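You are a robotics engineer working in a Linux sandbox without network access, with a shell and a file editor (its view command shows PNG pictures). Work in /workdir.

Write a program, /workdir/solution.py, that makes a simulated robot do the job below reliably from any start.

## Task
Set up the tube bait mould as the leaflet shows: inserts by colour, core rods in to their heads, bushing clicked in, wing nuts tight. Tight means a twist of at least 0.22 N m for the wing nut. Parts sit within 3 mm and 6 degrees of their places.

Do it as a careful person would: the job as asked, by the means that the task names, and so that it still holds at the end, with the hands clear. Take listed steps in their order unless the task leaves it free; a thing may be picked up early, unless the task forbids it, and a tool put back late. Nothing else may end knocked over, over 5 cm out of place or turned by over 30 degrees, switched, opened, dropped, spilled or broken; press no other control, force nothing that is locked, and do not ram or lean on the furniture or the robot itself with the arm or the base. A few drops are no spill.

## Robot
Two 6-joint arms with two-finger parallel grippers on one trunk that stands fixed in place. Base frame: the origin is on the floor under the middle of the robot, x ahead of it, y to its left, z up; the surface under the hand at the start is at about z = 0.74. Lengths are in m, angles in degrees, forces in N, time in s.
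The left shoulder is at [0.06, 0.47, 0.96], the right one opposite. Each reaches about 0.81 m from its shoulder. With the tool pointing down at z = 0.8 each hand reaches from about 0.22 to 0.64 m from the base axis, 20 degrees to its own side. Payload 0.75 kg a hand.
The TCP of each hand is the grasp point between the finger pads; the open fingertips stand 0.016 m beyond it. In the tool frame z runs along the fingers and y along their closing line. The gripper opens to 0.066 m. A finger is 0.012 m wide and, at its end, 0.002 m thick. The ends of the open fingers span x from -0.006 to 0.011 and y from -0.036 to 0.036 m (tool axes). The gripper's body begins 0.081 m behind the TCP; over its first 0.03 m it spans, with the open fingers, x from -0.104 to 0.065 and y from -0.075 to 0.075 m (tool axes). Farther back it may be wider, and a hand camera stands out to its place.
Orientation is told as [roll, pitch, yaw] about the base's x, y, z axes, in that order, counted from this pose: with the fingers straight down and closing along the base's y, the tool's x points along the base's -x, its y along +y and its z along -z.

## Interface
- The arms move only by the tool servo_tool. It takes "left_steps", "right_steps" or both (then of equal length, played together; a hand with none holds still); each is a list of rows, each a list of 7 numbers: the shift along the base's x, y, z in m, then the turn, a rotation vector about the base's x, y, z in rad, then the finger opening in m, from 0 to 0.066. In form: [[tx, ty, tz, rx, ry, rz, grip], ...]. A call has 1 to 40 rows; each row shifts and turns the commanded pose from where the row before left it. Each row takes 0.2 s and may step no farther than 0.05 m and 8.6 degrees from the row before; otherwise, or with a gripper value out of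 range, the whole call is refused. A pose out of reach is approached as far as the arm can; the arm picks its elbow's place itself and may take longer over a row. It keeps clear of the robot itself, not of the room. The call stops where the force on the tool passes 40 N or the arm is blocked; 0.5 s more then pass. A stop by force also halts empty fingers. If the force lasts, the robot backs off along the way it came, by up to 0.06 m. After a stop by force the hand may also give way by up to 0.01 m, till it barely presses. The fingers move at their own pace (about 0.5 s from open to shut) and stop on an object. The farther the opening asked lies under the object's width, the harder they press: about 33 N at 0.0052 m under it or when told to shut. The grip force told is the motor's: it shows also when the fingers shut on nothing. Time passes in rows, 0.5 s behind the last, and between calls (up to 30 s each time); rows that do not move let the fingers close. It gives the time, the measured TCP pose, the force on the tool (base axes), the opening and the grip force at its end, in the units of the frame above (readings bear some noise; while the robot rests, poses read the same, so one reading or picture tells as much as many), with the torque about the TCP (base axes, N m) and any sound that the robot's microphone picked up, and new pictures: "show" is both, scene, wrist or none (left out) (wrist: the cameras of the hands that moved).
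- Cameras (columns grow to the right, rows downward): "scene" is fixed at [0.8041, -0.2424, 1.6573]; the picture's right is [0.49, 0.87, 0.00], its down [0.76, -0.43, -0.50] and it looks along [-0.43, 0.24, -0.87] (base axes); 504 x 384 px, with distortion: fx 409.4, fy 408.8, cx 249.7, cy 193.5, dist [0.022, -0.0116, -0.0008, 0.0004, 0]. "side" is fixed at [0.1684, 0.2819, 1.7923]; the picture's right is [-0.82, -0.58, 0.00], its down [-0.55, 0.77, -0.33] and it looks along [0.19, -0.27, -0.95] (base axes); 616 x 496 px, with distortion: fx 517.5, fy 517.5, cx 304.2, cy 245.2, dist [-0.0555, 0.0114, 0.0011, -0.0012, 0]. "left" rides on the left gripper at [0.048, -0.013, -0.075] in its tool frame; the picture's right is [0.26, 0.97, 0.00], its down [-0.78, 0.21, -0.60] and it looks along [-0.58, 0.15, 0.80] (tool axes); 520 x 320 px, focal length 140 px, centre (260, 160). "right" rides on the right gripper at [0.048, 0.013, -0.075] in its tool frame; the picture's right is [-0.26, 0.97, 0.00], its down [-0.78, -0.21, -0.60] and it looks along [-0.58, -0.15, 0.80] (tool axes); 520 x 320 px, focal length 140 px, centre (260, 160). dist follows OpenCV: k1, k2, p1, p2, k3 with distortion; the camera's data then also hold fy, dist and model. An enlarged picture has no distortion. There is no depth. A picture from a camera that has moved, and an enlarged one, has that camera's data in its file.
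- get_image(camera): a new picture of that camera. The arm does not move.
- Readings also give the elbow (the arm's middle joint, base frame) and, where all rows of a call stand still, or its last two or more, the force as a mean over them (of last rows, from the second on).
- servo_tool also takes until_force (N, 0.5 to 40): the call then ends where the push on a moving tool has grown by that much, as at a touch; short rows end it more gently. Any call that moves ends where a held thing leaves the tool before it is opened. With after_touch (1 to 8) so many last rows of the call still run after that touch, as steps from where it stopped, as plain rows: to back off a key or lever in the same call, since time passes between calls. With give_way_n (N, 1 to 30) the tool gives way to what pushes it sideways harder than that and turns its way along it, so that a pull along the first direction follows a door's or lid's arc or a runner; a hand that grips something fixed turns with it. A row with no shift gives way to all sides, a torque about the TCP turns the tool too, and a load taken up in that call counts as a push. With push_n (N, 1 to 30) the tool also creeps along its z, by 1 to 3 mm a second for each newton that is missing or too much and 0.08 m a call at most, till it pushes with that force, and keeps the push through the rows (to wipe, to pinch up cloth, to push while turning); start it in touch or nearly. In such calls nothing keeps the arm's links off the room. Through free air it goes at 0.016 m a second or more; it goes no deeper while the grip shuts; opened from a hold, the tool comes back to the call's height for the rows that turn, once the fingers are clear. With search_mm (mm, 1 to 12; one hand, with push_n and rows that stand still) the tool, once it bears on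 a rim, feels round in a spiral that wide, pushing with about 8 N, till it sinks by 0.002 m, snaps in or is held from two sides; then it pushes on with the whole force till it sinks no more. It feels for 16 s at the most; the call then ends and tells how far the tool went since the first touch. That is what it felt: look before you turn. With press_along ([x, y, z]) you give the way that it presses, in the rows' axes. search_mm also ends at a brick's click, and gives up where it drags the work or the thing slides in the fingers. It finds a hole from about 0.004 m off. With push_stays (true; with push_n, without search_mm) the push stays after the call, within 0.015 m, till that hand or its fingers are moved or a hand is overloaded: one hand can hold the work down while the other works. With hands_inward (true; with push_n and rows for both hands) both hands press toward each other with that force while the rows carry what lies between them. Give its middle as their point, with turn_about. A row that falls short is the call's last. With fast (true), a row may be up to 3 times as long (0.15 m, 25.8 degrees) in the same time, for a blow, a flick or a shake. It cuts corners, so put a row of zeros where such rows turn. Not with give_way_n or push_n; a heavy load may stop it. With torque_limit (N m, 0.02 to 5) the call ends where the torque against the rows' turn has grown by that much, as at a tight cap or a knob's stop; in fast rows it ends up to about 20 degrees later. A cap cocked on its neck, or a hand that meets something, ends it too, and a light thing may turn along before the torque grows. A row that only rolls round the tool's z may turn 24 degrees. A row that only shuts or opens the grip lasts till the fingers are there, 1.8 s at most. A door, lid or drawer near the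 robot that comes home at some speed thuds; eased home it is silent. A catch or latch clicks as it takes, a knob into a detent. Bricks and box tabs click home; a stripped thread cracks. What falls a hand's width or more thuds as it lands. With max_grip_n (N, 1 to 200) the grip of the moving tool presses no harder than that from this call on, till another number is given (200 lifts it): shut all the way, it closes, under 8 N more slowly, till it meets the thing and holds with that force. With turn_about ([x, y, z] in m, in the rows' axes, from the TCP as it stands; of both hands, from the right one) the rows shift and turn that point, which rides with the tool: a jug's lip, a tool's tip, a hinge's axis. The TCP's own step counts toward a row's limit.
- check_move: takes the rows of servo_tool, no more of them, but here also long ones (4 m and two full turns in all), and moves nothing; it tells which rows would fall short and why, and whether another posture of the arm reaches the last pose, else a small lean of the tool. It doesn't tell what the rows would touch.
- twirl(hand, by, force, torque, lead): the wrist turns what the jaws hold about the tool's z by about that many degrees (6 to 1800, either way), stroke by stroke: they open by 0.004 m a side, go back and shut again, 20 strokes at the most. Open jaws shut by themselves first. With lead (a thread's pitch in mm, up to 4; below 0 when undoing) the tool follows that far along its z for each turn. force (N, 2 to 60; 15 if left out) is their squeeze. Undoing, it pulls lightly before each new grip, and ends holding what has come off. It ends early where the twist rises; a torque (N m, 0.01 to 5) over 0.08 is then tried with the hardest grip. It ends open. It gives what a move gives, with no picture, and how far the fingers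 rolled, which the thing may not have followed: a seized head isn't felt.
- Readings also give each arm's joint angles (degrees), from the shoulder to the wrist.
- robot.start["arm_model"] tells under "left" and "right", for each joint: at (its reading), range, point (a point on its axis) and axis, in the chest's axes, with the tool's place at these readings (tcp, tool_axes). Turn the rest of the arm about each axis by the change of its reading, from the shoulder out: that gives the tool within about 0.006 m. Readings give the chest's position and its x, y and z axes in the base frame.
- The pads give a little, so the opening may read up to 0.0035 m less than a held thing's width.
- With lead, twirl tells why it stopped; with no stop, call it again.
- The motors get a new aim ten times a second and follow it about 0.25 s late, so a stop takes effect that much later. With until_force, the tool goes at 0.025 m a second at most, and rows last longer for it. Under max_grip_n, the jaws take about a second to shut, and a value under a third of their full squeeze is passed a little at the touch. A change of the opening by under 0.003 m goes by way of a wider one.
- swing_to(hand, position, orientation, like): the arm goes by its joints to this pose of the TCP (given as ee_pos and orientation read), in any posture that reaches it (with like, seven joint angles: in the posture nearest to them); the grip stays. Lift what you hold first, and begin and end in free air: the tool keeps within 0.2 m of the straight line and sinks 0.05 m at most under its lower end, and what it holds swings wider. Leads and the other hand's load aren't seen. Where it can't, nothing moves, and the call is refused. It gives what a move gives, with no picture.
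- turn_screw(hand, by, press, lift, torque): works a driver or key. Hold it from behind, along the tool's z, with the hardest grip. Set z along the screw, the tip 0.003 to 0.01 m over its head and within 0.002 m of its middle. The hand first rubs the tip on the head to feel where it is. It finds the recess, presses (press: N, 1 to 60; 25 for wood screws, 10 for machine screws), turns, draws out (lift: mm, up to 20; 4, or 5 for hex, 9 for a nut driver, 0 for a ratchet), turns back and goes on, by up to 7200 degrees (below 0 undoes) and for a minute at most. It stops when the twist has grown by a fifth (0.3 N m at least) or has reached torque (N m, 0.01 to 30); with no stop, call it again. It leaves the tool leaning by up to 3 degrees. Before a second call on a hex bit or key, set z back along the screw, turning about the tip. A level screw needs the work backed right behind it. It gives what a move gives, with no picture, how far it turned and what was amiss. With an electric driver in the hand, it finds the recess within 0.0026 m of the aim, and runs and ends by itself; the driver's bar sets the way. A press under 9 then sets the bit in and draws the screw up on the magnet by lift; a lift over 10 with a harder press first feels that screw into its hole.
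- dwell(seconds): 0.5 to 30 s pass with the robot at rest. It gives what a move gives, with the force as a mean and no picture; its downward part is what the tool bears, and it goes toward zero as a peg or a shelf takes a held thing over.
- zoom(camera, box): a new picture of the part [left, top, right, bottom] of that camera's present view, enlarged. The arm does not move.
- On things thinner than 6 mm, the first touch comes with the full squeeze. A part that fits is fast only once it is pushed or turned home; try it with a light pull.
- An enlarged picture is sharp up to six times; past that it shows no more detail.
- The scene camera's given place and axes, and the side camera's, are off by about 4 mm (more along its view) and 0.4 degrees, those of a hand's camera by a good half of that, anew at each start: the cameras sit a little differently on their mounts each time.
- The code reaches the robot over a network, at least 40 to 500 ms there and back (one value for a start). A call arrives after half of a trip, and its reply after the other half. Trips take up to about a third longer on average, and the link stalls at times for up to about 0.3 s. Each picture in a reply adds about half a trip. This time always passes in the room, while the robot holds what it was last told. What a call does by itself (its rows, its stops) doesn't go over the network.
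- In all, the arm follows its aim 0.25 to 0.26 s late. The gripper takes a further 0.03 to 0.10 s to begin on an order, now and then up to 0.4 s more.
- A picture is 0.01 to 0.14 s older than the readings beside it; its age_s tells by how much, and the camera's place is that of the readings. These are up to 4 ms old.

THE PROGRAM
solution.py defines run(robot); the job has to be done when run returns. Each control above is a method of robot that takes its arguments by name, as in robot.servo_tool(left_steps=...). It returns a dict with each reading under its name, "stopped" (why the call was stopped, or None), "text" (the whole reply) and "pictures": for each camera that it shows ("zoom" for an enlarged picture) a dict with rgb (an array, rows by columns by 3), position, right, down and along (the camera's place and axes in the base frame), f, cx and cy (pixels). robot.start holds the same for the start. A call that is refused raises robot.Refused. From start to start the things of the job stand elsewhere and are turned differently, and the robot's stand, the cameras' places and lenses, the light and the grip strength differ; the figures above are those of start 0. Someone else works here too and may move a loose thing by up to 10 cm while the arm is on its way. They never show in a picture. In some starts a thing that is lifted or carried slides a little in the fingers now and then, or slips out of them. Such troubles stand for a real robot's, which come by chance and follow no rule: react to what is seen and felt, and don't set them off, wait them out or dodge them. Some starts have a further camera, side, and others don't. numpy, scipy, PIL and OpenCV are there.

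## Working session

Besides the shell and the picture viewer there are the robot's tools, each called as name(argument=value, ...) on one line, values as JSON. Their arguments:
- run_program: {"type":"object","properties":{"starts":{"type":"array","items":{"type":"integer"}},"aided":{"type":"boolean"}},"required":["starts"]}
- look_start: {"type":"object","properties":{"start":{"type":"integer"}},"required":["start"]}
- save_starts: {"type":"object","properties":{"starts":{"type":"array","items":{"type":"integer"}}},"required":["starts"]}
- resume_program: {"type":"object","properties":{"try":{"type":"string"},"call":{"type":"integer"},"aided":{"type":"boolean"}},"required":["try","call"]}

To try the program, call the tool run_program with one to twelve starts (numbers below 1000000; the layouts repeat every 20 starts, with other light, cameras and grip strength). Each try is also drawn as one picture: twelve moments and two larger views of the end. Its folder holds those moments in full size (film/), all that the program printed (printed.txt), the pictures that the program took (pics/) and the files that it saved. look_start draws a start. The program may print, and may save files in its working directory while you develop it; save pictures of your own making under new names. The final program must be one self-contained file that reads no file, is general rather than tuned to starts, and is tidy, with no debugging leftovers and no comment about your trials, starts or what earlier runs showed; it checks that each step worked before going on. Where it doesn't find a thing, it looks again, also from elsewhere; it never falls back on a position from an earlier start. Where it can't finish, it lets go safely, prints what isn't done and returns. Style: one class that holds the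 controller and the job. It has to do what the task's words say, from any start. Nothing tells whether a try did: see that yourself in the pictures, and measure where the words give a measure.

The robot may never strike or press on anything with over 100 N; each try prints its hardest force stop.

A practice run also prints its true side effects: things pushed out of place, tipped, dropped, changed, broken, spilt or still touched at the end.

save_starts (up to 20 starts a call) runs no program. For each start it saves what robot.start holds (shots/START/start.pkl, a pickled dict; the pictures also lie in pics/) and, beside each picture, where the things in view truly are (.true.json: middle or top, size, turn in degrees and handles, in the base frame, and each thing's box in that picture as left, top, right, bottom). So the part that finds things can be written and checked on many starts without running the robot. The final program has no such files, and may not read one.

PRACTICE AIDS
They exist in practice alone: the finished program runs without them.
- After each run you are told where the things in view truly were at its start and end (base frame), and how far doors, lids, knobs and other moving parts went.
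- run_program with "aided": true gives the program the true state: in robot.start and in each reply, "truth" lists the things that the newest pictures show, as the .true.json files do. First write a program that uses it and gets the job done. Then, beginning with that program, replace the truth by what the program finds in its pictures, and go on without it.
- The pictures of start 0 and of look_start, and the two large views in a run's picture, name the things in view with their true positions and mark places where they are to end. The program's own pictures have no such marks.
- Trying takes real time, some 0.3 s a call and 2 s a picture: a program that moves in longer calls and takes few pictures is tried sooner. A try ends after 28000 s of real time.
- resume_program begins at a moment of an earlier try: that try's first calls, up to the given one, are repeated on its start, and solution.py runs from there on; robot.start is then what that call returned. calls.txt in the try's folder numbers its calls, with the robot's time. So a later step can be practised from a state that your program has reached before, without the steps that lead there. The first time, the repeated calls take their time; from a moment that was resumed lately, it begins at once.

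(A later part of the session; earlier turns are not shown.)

View /workdir/v/a.png

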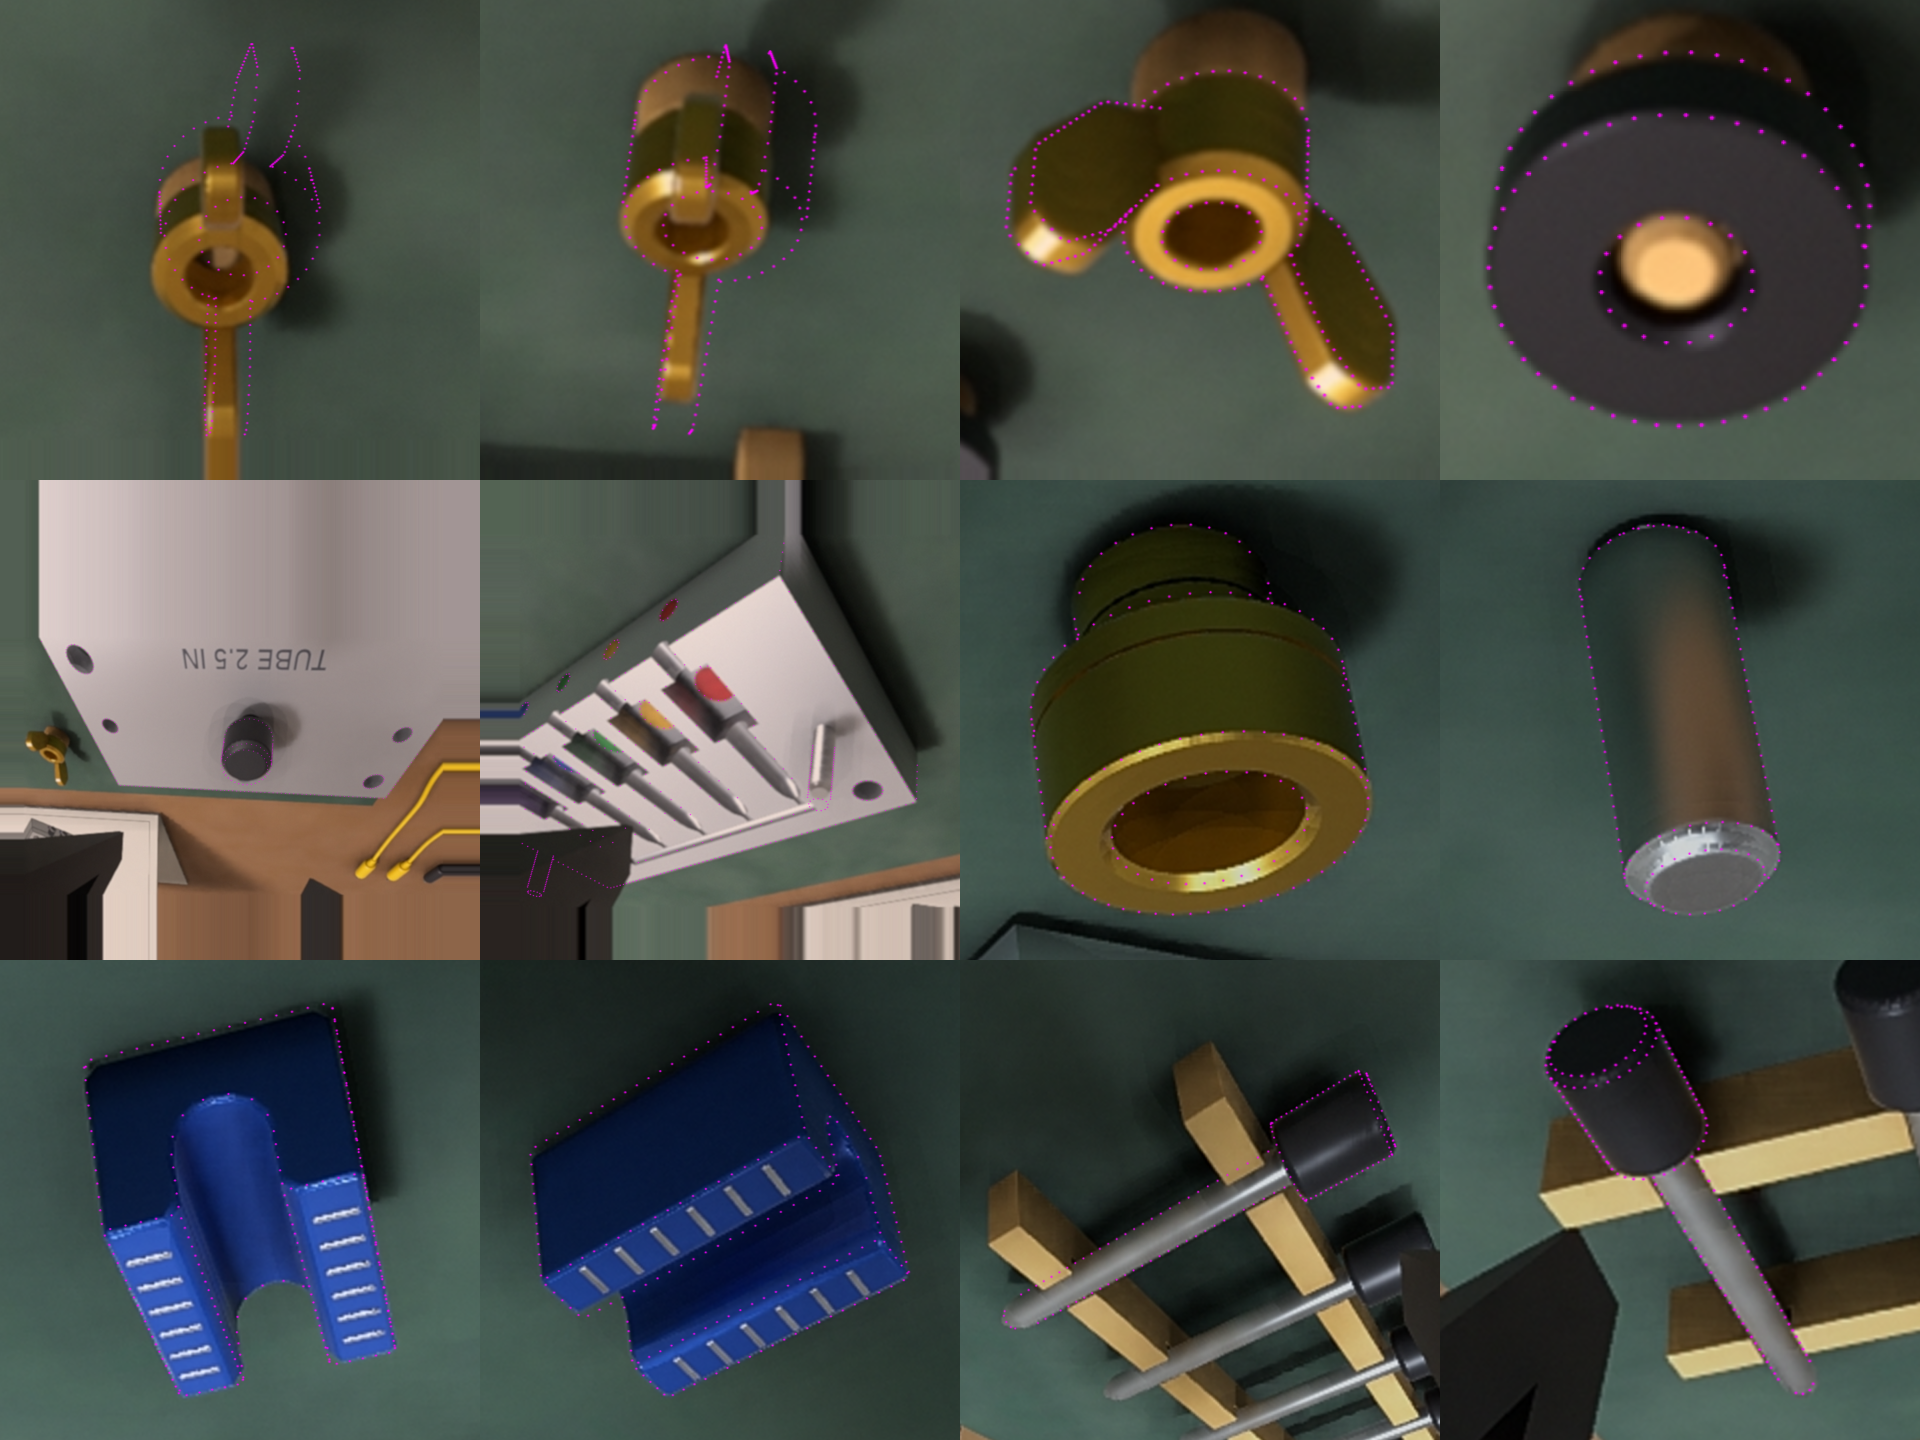

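```bash
cd /workdir && ls -la . src dev v runs && cat src/00_head.py src/10_shapes.py src/20_image.py
```

```text
.:
total 44
drwxr-xr-x  9 agent agent 4096 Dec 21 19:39 .
drwxr-xr-x 22 root  root  4096 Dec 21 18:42 ..
drwxr-xr-x  3 agent agent 4096 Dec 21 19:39 dev
drwxr-xr-x  2 agent agent 4096 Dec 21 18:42 pics
drwxr-xr-x 11 agent agent 4096 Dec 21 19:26 runs
drwxr-xr-x 22 agent agent 4096 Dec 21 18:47 shots
-rw-r--r--  1 agent agent   65 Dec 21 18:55 solution.py
drwxr-xr-x  2 agent agent 4096 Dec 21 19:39 src
drwxr-xr-x  3 agent agent 4096 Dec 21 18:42 start0
drwxr-xr-x  2 agent agent 4096 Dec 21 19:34 v

dev:
total 128
drwxr-xr-x 3 agent agent  4096 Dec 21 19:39 .
drwxr-xr-x 9 agent agent  4096 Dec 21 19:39 ..
drwxr-xr-x 2 agent agent  4096 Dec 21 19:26 __pycache__
-rw-r--r-- 1 agent agent   841 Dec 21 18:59 an1.py
-rw-r--r-- 1 agent agent  2602 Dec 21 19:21 an2.py
-rw-r--r-- 1 agent agent  1556 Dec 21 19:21 an3.py
-rw-r--r-- 1 agent agent  2751 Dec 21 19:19 an4.py
-rw-r--r-- 1 agent agent  1599 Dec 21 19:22 an5.py
-rw-r--r-- 1 agent agent   535 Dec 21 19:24 an6.py
-rw-r--r-- 1 agent agent  1695 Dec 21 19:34 an7.py
-rw-r--r-- 1 agent agent  1474 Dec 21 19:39 an8.py
-rw-r--r-- 1 agent agent  4649 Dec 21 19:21 ef.py
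-rw-r--r-- 1 agent agent  1222 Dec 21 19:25 exp.py
-rw-r--r-- 1 agent agent 26325 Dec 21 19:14 fit006.pkl
-rw-r--r-- 1 agent agent 26325 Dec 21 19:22 fit006b.pkl
-rw-r--r-- 1 agent agent  1163 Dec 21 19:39 geo.py
-rw-r--r-- 1 agent agent  5251 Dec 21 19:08 lib.py
-rw-r--r-- 1 agent agent  1251 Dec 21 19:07 vis.py

runs:
total 44
drwxr-xr-x 11 agent agent 4096 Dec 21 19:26 .
drwxr-xr-x  9 agent agent 4096 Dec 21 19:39 ..
drwxr-xr-x  4 agent agent 4096 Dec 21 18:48 002_start0
drwxr-xr-x  4 agent agent 4096 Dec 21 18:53 003_start0
drwxr-xr-x  4 agent agent 4096 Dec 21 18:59 004_start0
drwxr-xr-x  4 agent agent 4096 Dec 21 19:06 005_start0
drwxr-xr-x  4 agent agent 4096 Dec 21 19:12 006_start0
drwxr-xr-x  4 agent agent 4096 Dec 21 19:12 006_start1
drwxr-xr-x  4 agent agent 4096 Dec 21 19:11 006_start3
drwxr-xr-x  4 agent agent 4096 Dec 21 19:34 007_start0
drwxr-xr-x  4 agent agent 4096 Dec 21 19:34 007_start1

src:
total 32
drwxr-xr-x 2 agent agent 4096 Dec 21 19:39 .
drwxr-xr-x 9 agent agent 4096 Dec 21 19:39 ..
-rw-r--r-- 1 agent agent 2323 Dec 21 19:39 00_head.py
-rw-r--r-- 1 agent agent 9705 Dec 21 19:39 10_shapes.py
-rw-r--r-- 1 agent agent 7673 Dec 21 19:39 20_image.py

v:
total 9696
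drwxr-xr-x 2 agent agent    4096 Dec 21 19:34 .
drwxr-xr-x 9 agent agent    4096 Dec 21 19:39 ..
-rw-r--r-- 1 agent agent 2028175 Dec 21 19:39 a.png
-rw-r--r-- 1 agent agent 1387628 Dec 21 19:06 b.png
-rw-r--r-- 1 agent agent 1122761 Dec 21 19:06 c.png
-rw-r--r-- 1 agent agent   25177 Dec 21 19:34 f0.png
-rw-r--r-- 1 agent agent   24122 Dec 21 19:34 f1.png
-rw-r--r-- 1 agent agent     600 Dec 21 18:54 m.py
-rw-r--r-- 1 agent agent 2688445 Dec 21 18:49 scenes0.png
-rw-r--r-- 1 agent agent 2614654 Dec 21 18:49 scenes1.png
-rw-r--r-- 1 agent agent     796 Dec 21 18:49 sheet.py
-rw-r--r-- 1 agent agent     747 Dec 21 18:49 tab.py
"""Sets up the tube bait mould: pins, inserts, core rods, lid, bushing, washers, wing nuts.

Every thing is located by fitting its edge model to camera pictures. The same fits calibrate
the arms against the mould, and a grasp planner chooses hands, leans and regrasps.
"""
from types import SimpleNamespace as Record

import cv2
import numpy as np
from scipy.spatial import ConvexHull
from scipy.spatial.transform import Rotation

MM = 0.001
DEG = np.pi / 180
X, Y, Z = np.eye(3)
HANDS = ("left", "right")
JOINTS = [0, 1, 3, 4, 5, 6]
TOOL_DOWN = np.diag([-1.0, 1.0, -1.0])
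FULL_OPEN = 0.066


# ---------------------------------------------------------------- rigid motions

def norm(v):
    return float(np.linalg.norm(v))


def unit(v):
    return v / (np.linalg.norm(v, axis=-1, keepdims=True) + 1e-12)


def turn(vector):
    return cv2.Rodrigues(np.asarray(vector, float))[0]


def turn_vector(matrix):
    return Rotation.from_matrix(matrix).as_rotvec()


def frame(place=(0, 0, 0), axes=np.eye(3)):
    pose = np.eye(4)
    pose[:3, :3], pose[:3, 3] = axes, place
    return pose


def inverse(pose):
    return frame(-pose[:3, :3].T @ pose[:3, 3], pose[:3, :3].T)


def carry(pose, points):
    return np.asarray(points) @ pose[:3, :3].T + pose[:3, 3]


def shifted(pose, shift):
    return frame(pose[:3, 3] + shift, pose[:3, :3])


def twisted(pose, twist, centre=None):
    """The pose shifted by twist[:3] and turned by twist[3:] about a centre (its own origin by default)."""
    centre = pose[:3, 3] if centre is None else centre
    spin = turn(twist[3:])
    return frame(centre + spin @ (pose[:3, 3] - centre) + twist[:3], spin @ pose[:3, :3])


def difference(target, pose):
    return np.r_[target[:3, 3] - pose[:3, 3], turn_vector(target[:3, :3] @ pose[:3, :3].T)]


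def swing(start, end):
    """The shortest rotation that takes one direction to another."""
    axis = np.cross(start, end)
    if norm(axis) < 1e-9:
        axis = np.cross(start, [0.36, 0.48, 0.8])
    return turn(unit(axis) * np.arctan2(norm(np.cross(start, end)), start @ end))


def angle(first, second):
    return float(np.arccos(np.clip(unit(first) @ unit(second), -1, 1)))


def heading(direction):
    return float(np.arctan2(direction[1], direction[0]))


def spread(*deviations):
    return np.diag(np.square(deviations))


# ---------------------------------------------------------------- shapes (given in mm, kept in m)

def line(start, end, step=1.0):
    """Edge samples: rows of a point and the edge's direction there."""
    start, end = np.array(start, float), np.array(end, float)
    count = max(1, int(norm(end - start) / step))
    points = start + np.outer((np.arange(count) + 0.5) / count, end - start)
    return np.hstack([points * MM, np.tile(unit(end - start), (count, 1))])


def chain(corners, step=1.0):
    return np.vstack([line(a, b, step) for a, b in zip(corners, corners[1:])])


def ring(centre, radius, step=1.5, u=X, v=Y):
    count = max(8, int(2 * np.pi * radius / step))
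    a = (np.arange(count) + 0.5)[:, None] * 2 * np.pi / count
    points = np.array(centre) + radius * (np.cos(a) * u + np.sin(a) * v)
    return np.hstack([points * MM, np.cos(a) * v - np.sin(a) * u])


def block(xs, ys, zs):
    return np.array([(x, y, z) for x in xs for y in ys for z in zs], float)


def block_edges(xs, ys, zs, step):
    return np.vstack([line((xs[0], y, z), (xs[1], y, z), step) for y in ys for z in zs]
                     + [line((x, ys[0], z), (x, ys[1], z), step) for x in xs for z in zs]
                     + [line((x, y, zs[0]), (x, y, zs[1]), step) for x in xs for y in ys])


def drum(profile, at=(0, 0)):
    """Corners of a convex turned body from (radius, height) pairs."""
    a = np.arange(12) * np.pi / 6
    return np.vstack([np.c_[at[0] + r * np.cos(a), at[1] + r * np.sin(a), np.full(12, z)] for r, z in profile])


def skin(corners, step):
    """Points all over the surface of a convex body."""
    points = []
    for a, b, c in corners[ConvexHull(corners).simplices]:
        count = int(max(norm(b - a), norm(c - a), norm(c - b)) / step * 2) + 1
        i, j = np.triu_indices(count + 1)
        points.append(a + np.outer(i / count, b - a) + np.outer(1 - j / count, c - a))
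    points = np.vstack(points)
    cells = np.unique(np.round(points / step), axis=0, return_index=True)[1]
    return np.vstack([corners, points[cells]])


def shape(bodies, edges=(), flanks=(), step=4.0):
    """A rigid model: convex bodies, fixed edges, and round flanks (x, y, radius, low, high) seen as outlines."""
    faces = [np.unique(ConvexHull(body * MM).equations.round(7), axis=0) for body in bodies]
    most = max(len(f) for f in faces)
    corners = np.vstack(bodies) * MM
    middle = (corners.min(0) + corners.max(0)) / 2
    return Record(planes=np.array([np.resize(f, (most, 4)) for f in faces]), corners=corners, middle=middle,
                  radius=np.linalg.norm(corners - middle, axis=1).max(), flanks=flanks,
                  edges=np.vstack(edges) if len(edges) else np.zeros((0, 6)),
                  skin=np.vstack([skin(body, step) for body in bodies]) * MM)


def depth_outside(model, points):
    """How far each point (in the model's frame) lies outside of it; below zero inside."""
    return (points @ model.planes[..., :3].transpose(0, 2, 1) + model.planes[:, None, :, 3]).max(2).min(0)


def hidden(model, points, eye, margin):
    """Which points the model, grown by the margin, hides from the eye (all in the model's frame)."""
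    normals = model.planes[..., :3]
    near = points @ normals.transpose(0, 2, 1) + model.planes[:, None, :, 3] - margin
    slope = (normals @ eye + model.planes[..., 3] - margin)[:, None] - near
    cut = -near / np.where(np.abs(slope) < 1e-9, 1e-9, slope)
    enter = np.where(slope <= -1e-9, cut, 0).max(2)
    leave = np.where(slope > -1e-9, cut, 1).min(2)
    return (np.maximum(enter, 0) < np.minimum(leave, 1)).any(0)


def seen_edges(model, eye):
    """The model's edge samples and outlines that it does not itself hide from the eye."""
    edges = [model.edges]
    for x, y, radius, low, high in model.flanks:
        towards = eye[:2] / MM - (x, y)
        if norm(towards) > radius * 1.2:
            for side in (-1, 1):
                a = heading(towards) + side * np.arccos(radius / norm(towards))
                u, v = x + radius * np.cos(a), y + radius * np.sin(a)
                edges.append(line((u, v, low), (u, v, high), max(1.0, (high - low) / 30)))
    edges = np.vstack(edges)
    return edges[~hidden(model, edges[:, :3], eye, -0.15 * MM)]


POCKET_X, POCKET_DEPTH, POCKET_PITCH = -27.0, 10.0, 28.0
PIN_HOLES = ((-35.0, -85.0), (35.0, 85.0))
STUDS = ((0.0, -85.0), (0.0, 85.0))
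SPRUE = (34.0, 0.0)
MOULD_HEIGHT, LID_HEIGHT, STUD_HEIGHT, MAT_HEIGHT = 25.0, 14.0, 30.0, 11.0


def mould_shape(closed=False):
    """The lower half, from the middle of its top face; closed leaves out what the lid will cover."""
    bodies = [block((-50, 50), (-100, 100), (-MOULD_HEIGHT, -POCKET_DEPTH)),
              block((-13.7, 50), (-100, 100), (-POCKET_DEPTH - 1, 0)),
              block((-50, -40.3), (-100, 100), (-POCKET_DEPTH - 1, 0))]
    walls = [(-100, -66.3), (66.3, 100)] + [(y - 3.7, y + 3.7) for y in (-42, -14, 14, 42)]
    bodies += [block((-41, -13), ys, (-POCKET_DEPTH - 1, 0)) for ys in walls]
    bodies += [drum([(3.8, 0), (3.8, STUD_HEIGHT)], at) for at in STUDS]
    edges = [chain([(-50, -62, 0), (-50, -100, 0), (50, -100, 0), (50, 100, 0), (-50, 100, 0), (-50, 62, 0)], 3)]
    edges += [line((-50, y - 9, 0), (-50, y + 9, 0), 3) for y in (-42, -14, 14, 42)]
    edges += [line((x, y, -20), (x, y, 0), 3) for x in (-50, 50) for y in (-100, 100)]
    edges += [ring((-50, k * POCKET_PITCH, -17), 3.8, 2, Y, Z) for k in range(-2, 3)]
    edges += [ring((*at, STUD_HEIGHT), 3.2) for at in STUDS]
    if not closed:
        edges += [ring((*at, 0), 6.1, 2) for at in PIN_HOLES] + [line((35.3, -58, 0), (35.3, 58, 0), 6)]
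        for y in np.arange(-2, 3) * POCKET_PITCH:
            edges.append(ring((POCKET_X, y, -POCKET_DEPTH), 6.9, 2.5))
            for s in (-1, 1):
                edges += [chain([(-40.2, y + 5 * s, 0), (-40.2, y + 10.2 * s, 0), (-13.8, y + 10.2 * s, 0),
                                 (-13.8, y + 6 * s, 0)], 3.5),
                          line((-12, y + 5.2 * s, 0), (18, y + 5.2 * s, 0), 6),
                          line((-49, y + 3.7 * s, 0), (-41, y + 3.7 * s, 0), 3.9)]
    return shape(bodies, edges, [(*at, 3.8, 6, STUD_HEIGHT - 2) for at in STUDS], step=10)


def lid_shape():
    """From the middle of its underside."""
    top = LID_HEIGHT
    edges = [block_edges((-50, 50), (-100, 100), (0, top), 3), ring((*SPRUE, top), 8.2), ring((0, 0, 42), 12.2, 2.5)]
    edges += [ring((*at, top), 6.3) for at in PIN_HOLES] + [ring((*at, top), 4.7) for at in STUDS]
    edges += [ring((0, 0, 40), 14, 2.5), ring((0, 0, 23), 14, 2.5)]
    bodies = [block((-50, 50), (-100, 100), (0, top)), drum([(7, top), (7, 23)]),
              drum([(14, 23), (14, 40), (12.2, 42)])]
    return shape(bodies, edges, [(0, 0, 14, 24, 40)], step=8)


def pin_shape():
    edges = [ring((0, 0, z), r, 1.2) for r, z in ((4.6, -15), (6, -13.6), (6, 13.6), (4.6, 15))]
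    return shape([drum([(4.6, -15), (6, -13.6), (6, 13.6), (4.6, 15)])], edges, [(0, 0, 6, -13.6, 13.6)])


def insert_shape():
    """From its middle, the groove along x and open upwards."""
    bodies = [block((-13, 13), (-10, 10), (-8, -2))] + [block((-13, 13), (4 * s, 10 * s), (-8, 8)) for s in (-1, 1)]
    groove = [(4 * np.cos(a), 2 - 4 * np.sin(a)) for a in np.linspace(0, np.pi, 7)]
    outline = [(-4, 8), (-10, 8), (-10, -8), (10, -8), (10, 8), (4, 8), *groove, (-4, 8)]
    edges = [chain([(x, *corner) for corner in outline], 1.2) for x in (-13, 13)]
    edges += [line((-13, *corner), (13, *corner), 1.2) for corner in outline[:6]]
    return shape(bodies, edges)


def rod_shape():
    """From the underside of its head, z towards the tip."""
    edges = [ring((0, 0, z), r) for r, z in ((6.5, -18), (7.5, -17), (7.5, -0.5), (2.2, 67.5))]
    bodies = [drum([(6.5, -18), (7.5, -17), (7.5, 0)]), drum([(3.5, 0), (3.5, 63), (1.5, 69)])]
    return shape(bodies, edges, [(0, 0, 7.5, -17, -1), (0, 0, 3.5, 1, 63)])


def bushing_shape():
    """From the underside of its collar."""
    edges = [ring((0, 0, z), r) for r, z in ((12.3, 12), (7.6, 12), (12.5, 0), (7.4, -11))]
    bodies = [drum([(12.5, 0), (12.5, 11.5), (12, 12)]), drum([(7.4, -11), (8, -10), (8, 0)])]
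    return shape(bodies, edges, [(0, 0, 12.5, 0, 11.5), (0, 0, 8, -10, 0)])


def washer_shape():
    edges = [ring((0, 0, z), r) for r in (11.8, 4.8) for z in (-2.4, 2.4)]
    return shape([drum([(11.8, -2.4), (12, 0), (11.8, 2.4)])], edges)


def nut_shape():
    """From the middle of its underside, the wings along x."""
    wing = [(8, 2), (15, 5), (22, 14), (22, 21), (18, 23), (13, 19), (8, 11)]
    bodies = [drum([(9, 0), (9, 11), (8, 12)])]
    bodies += [np.array([(x * s, y, z) for x, z in wing for y in (-2, 2)], float) for s in (-1, 1)]
    edges = [ring((0, 0, z), r) for r, z in ((9, 0), (8.6, 11.6), (4.8, 12))]
    edges += [chain([(x * s, y, z) for x, z in wing]) for s in (-1, 1) for y in (-2, 2)]
    return shape(bodies, edges, [(0, 0, 9, 0, 11)], step=3)


def finger_shape(side):
    """One finger in the tool's frame, its pad in the plane y = 0."""
    sections = ((5, 1.5, 16), (21, 21, -30), (28, 24, -46), (20, 28, -70))
    corners = np.array([(w * s, y * side, z) for w, t, z in sections for s in (-1, 1) for y in (0, t)], float)
    edges = [chain([(15, 0, -14), (5, 0, 16), (5, 1.5 * side, 16), (15, 14.2 * side, -14)], 0.7)]
    return shape([corners], edges, step=3)


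def palm_shape():
    """The rest of the hand in the tool's frame: rail, cameras and wrist."""
    bodies = [block((-25, 25), (-75, 75), (-115, -72)), block((36, 64), (-26, 26), (-104, -72)),
              block((-104, -25), (-26, 26), (-140, -76)), block((-35, 35), (-35, 35), (-225, -110))]
    return shape(bodies, step=12)


# ---------------------------------------------------------------- edges in pictures

def make_shot(picture):
    axes = Rotation.from_matrix(np.array([picture[k] for k in ("right", "down", "along")]).T).as_matrix()
    rgb = np.ascontiguousarray(picture["rgb"])
    return Record(rgb=rgb, image=cv2.GaussianBlur(rgb.astype(np.float32), (0, 0), 0.7) + 30, f=picture["f"],
                  centre=np.array([picture["cx"], picture["cy"]]), size=np.array(rgb.shape[1::-1]),
                  pose=frame(picture["position"], axes), covers=[], maps={})


def pixels(shot, points):
    local = carry(inverse(shot.pose), points)
    return local[..., :2] / np.maximum(local[..., 2:], 1e-3) * shot.f + shot.centre


def rays(shot, uv):
    flat = (np.asarray(uv, float) - shot.centre) / shot.f
    return unit(np.concatenate([flat, np.ones_like(flat[..., :1])], -1) @ shot.pose[:3, :3].T)


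def sample(image, uv):
    grid = (uv - 0.5).astype(np.float32).reshape(len(uv), -1, 2)
    values = cv2.remap(image, grid, None, cv2.INTER_LINEAR, borderMode=cv2.BORDER_REPLICATE)
    return values.reshape(*uv.shape[:-1], -1)


def in_view(shot, points):
    """Which points are inside the picture and not behind one of the shot's covers."""
    uv, eye = pixels(shot, points), shot.pose[:3, 3]
    seen = (uv > 3).all(1) & (uv < shot.size - 3).all(1) & ((points - eye) @ shot.pose[:3, 2] > 0.02)
    for model, pose, margin in shot.covers:
        way, middle = points - eye, carry(pose, model.middle) - eye
        along = np.clip(way @ middle / (way * way).sum(1), 0, 1)
        near = seen & (np.linalg.norm(middle - along[:, None] * way, axis=1) < model.radius + margin)
        if near.any():
            back = inverse(pose)
            seen[near] = ~hidden(model, carry(back, points[near]), carry(back, eye), margin)
    return seen


def visible_edges(shot, model, pose, covered=True):
    """The model's edge samples that the shot should show, in the model's frame."""
    edges = seen_edges(model, carry(inverse(pose), shot.pose[:3, 3]))
    return edges[in_view(shot, carry(pose, edges[:, :3]))] if covered else edges


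def project_edges(shot, edges, pose):
    """Camera-frame points, pixels and picture normals of edge samples."""
    relative = inverse(shot.pose) @ pose
    points, directions = carry(relative, edges[:, :3]), edges[:, 3:] @ relative[:3, :3].T
    depth = np.maximum(points[:, 2:], 1e-3)
    along = unit(directions[:, :2] - points[:, :2] * directions[:, 2:] / depth)
    return points, points[:, :2] / depth * shot.f + shot.centre, np.c_[-along[:, 1], along[:, 0]]


def edge_candidates(shot, uv, normals, reach):
    """Offsets along each normal at which the picture has an edge, and how distinct each is (0 to 1)."""
    steps, sideways = np.arange(-reach - 2, reach + 3.0), normals[:, ::-1] * (1, -1)
    grid = (uv[:, None, None] + steps[None, :, None, None] * normals[:, None, None]
            + np.array([-1.5, 0, 1.5])[None, None, :, None] * sideways[:, None, None])
    profile = sample(shot.image, grid).mean(2)
    slope = np.linalg.norm(profile[:, 2:] - profile[:, :-2], axis=2) / 2
    before, here, after = slope[:, :-2], slope[:, 1:-1], slope[:, 2:]
    contrast = np.where((here >= before) & (here > after), here, 0) / profile[:, 2:-2].mean(2)
    fraction = np.clip(0.5 * (before - after) / np.minimum(before - 2 * here + after, -1e-9), -0.5, 0.5)
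    rows, best = np.arange(len(uv))[:, None], np.argsort(-contrast, 1)[:, :4]
    contrast = contrast[rows, best] ** 2
    return steps[2:-2][best] + fraction[rows, best], contrast / (contrast + 0.04 ** 2)


def edge_maps(shot, slack):
    """For eight directions, how near each pixel is to an edge of that direction."""
    if slack not in shot.maps:
        logarithm = np.log(shot.image)
        gx, gy = (cv2.Sobel(logarithm, -1, *order, scale=1 / 8) for order in ((1, 0), (0, 1)))
        xx, yy, xy = (gx * gx).sum(2), (gy * gy).sum(2), (gx * gy).sum(2)
        strength, direction = (xx + yy) / (xx + yy + 0.05 ** 2), 0.5 * np.arctan2(2 * xy, xx - yy)
        disc = cv2.getStructuringElement(cv2.MORPH_ELLIPSE, (2 * slack + 1,) * 2)
        layers = [(strength * np.exp(-8 * np.sin(direction - k * np.pi / 8) ** 2)).astype(np.float32)
                  for k in range(8)]
        shot.maps[slack] = np.array([cv2.GaussianBlur(cv2.dilate(m, disc), (0, 0), slack * 0.7) for m in layers])
    return shot.maps[slack]


def slide_match(shot, model, pose, span, slack):
    """Slides the model's picture by up to span pixels; gives the best score and the pixel shift."""
    edges = visible_edges(shot, model, pose)
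    if len(edges) < 12:
        return 0.0, np.zeros(2)
    _, uv, normals = project_edges(shot, edges[::len(edges) // 250 + 1], pose)
    layer = np.round(np.arctan2(normals[:, 1], normals[:, 0]) / np.pi * 8).astype(int) % 8
    shifts = np.arange(-(span // slack), span // slack + 1) * slack
    u, v = (np.clip(uv[:, k, None] + shifts, 0, shot.size[k] - 1).astype(int) for k in (0, 1))
    scores = edge_maps(shot, slack)[layer[:, None, None], v[:, :, None], u[:, None, :]].mean(0)
    row, column = np.unravel_index(scores.argmax(), scores.shape)
    return float(scores[row, column]), np.array([shifts[column], shifts[row]], float)


def fit(shots, model, prior, covariance, start=None, centre=None, widths=(4, 3, 2, 1.4, 1, 0.7, 0.7)):
    """Fits the model's pose to the edges in the shots, held to a prior pose with that covariance of its twist.

    The score is the share of the model's visible edges that were found.
    """
    centre = prior[:3, 3] if centre is None else centre
    stiffness = np.linalg.inv(covariance + 1e-12 * np.eye(6))
    twist = np.zeros(6)
    if start is not None:
        twist[3:] = turn_vector(start[:3, :3] @ prior[:3, :3].T)
        twist[:3] = start[:3, 3] - twisted(prior, twist, centre)[:3, 3]
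    result = Record(pose=prior, twist=np.zeros(6), score=0.0, count=0, information=np.zeros((6, 6)))
    edges = None
    for stage, width in enumerate(widths):
        pose, rows = twisted(prior, twist, centre), []
        if stage % 3 == 0:
            edges = [visible_edges(shot, model, pose) for shot in shots]
        for shot, seen in zip(shots, edges):
            if len(seen):
                points, uv, normals = project_edges(shot, seen, pose)
                pull = np.c_[normals, -(normals * points[:, :2]).sum(1) / points[:, 2]] * shot.f / points[:, 2:]
                pull = pull @ shot.pose[:3, :3].T
                lever = np.cross(carry(pose, seen[:, :3]) - centre - twist[:3], pull)
                noise = np.hypot(0.9, 0.35 * MM * shot.f / points[:, 2])
                rows.append((np.hstack([pull, lever]), noise, *edge_candidates(shot, uv, normals, int(2.5 * width + 2))))
        if sum(len(row[0]) for row in rows) < 12:
            return result
        jacobian, noise, offsets, weights = (np.concatenate(column) for column in zip(*rows))
        step = np.zeros(6)
        for _ in range(4):
            share = weights * np.exp(-0.5 * ((offsets - (jacobian @ step)[:, None]) / width) ** 2)
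            share /= share.sum(1)[:, None] + 0.15
            weight = 1 / (noise ** 2 + width ** 2)
            information = jacobian.T @ (jacobian * (share.sum(1) * weight)[:, None])
            step = np.linalg.solve(information + stiffness,
                                   jacobian.T @ ((share * offsets).sum(1) * weight) - stiffness @ twist)
        twist = np.r_[twist[:3] + step[:3], turn_vector(turn(step[3:]) @ turn(twist[3:]))]
    return Record(pose=twisted(prior, twist, centre), twist=twist, score=float(share.sum(1).mean()),
                  count=len(share), information=information)
```

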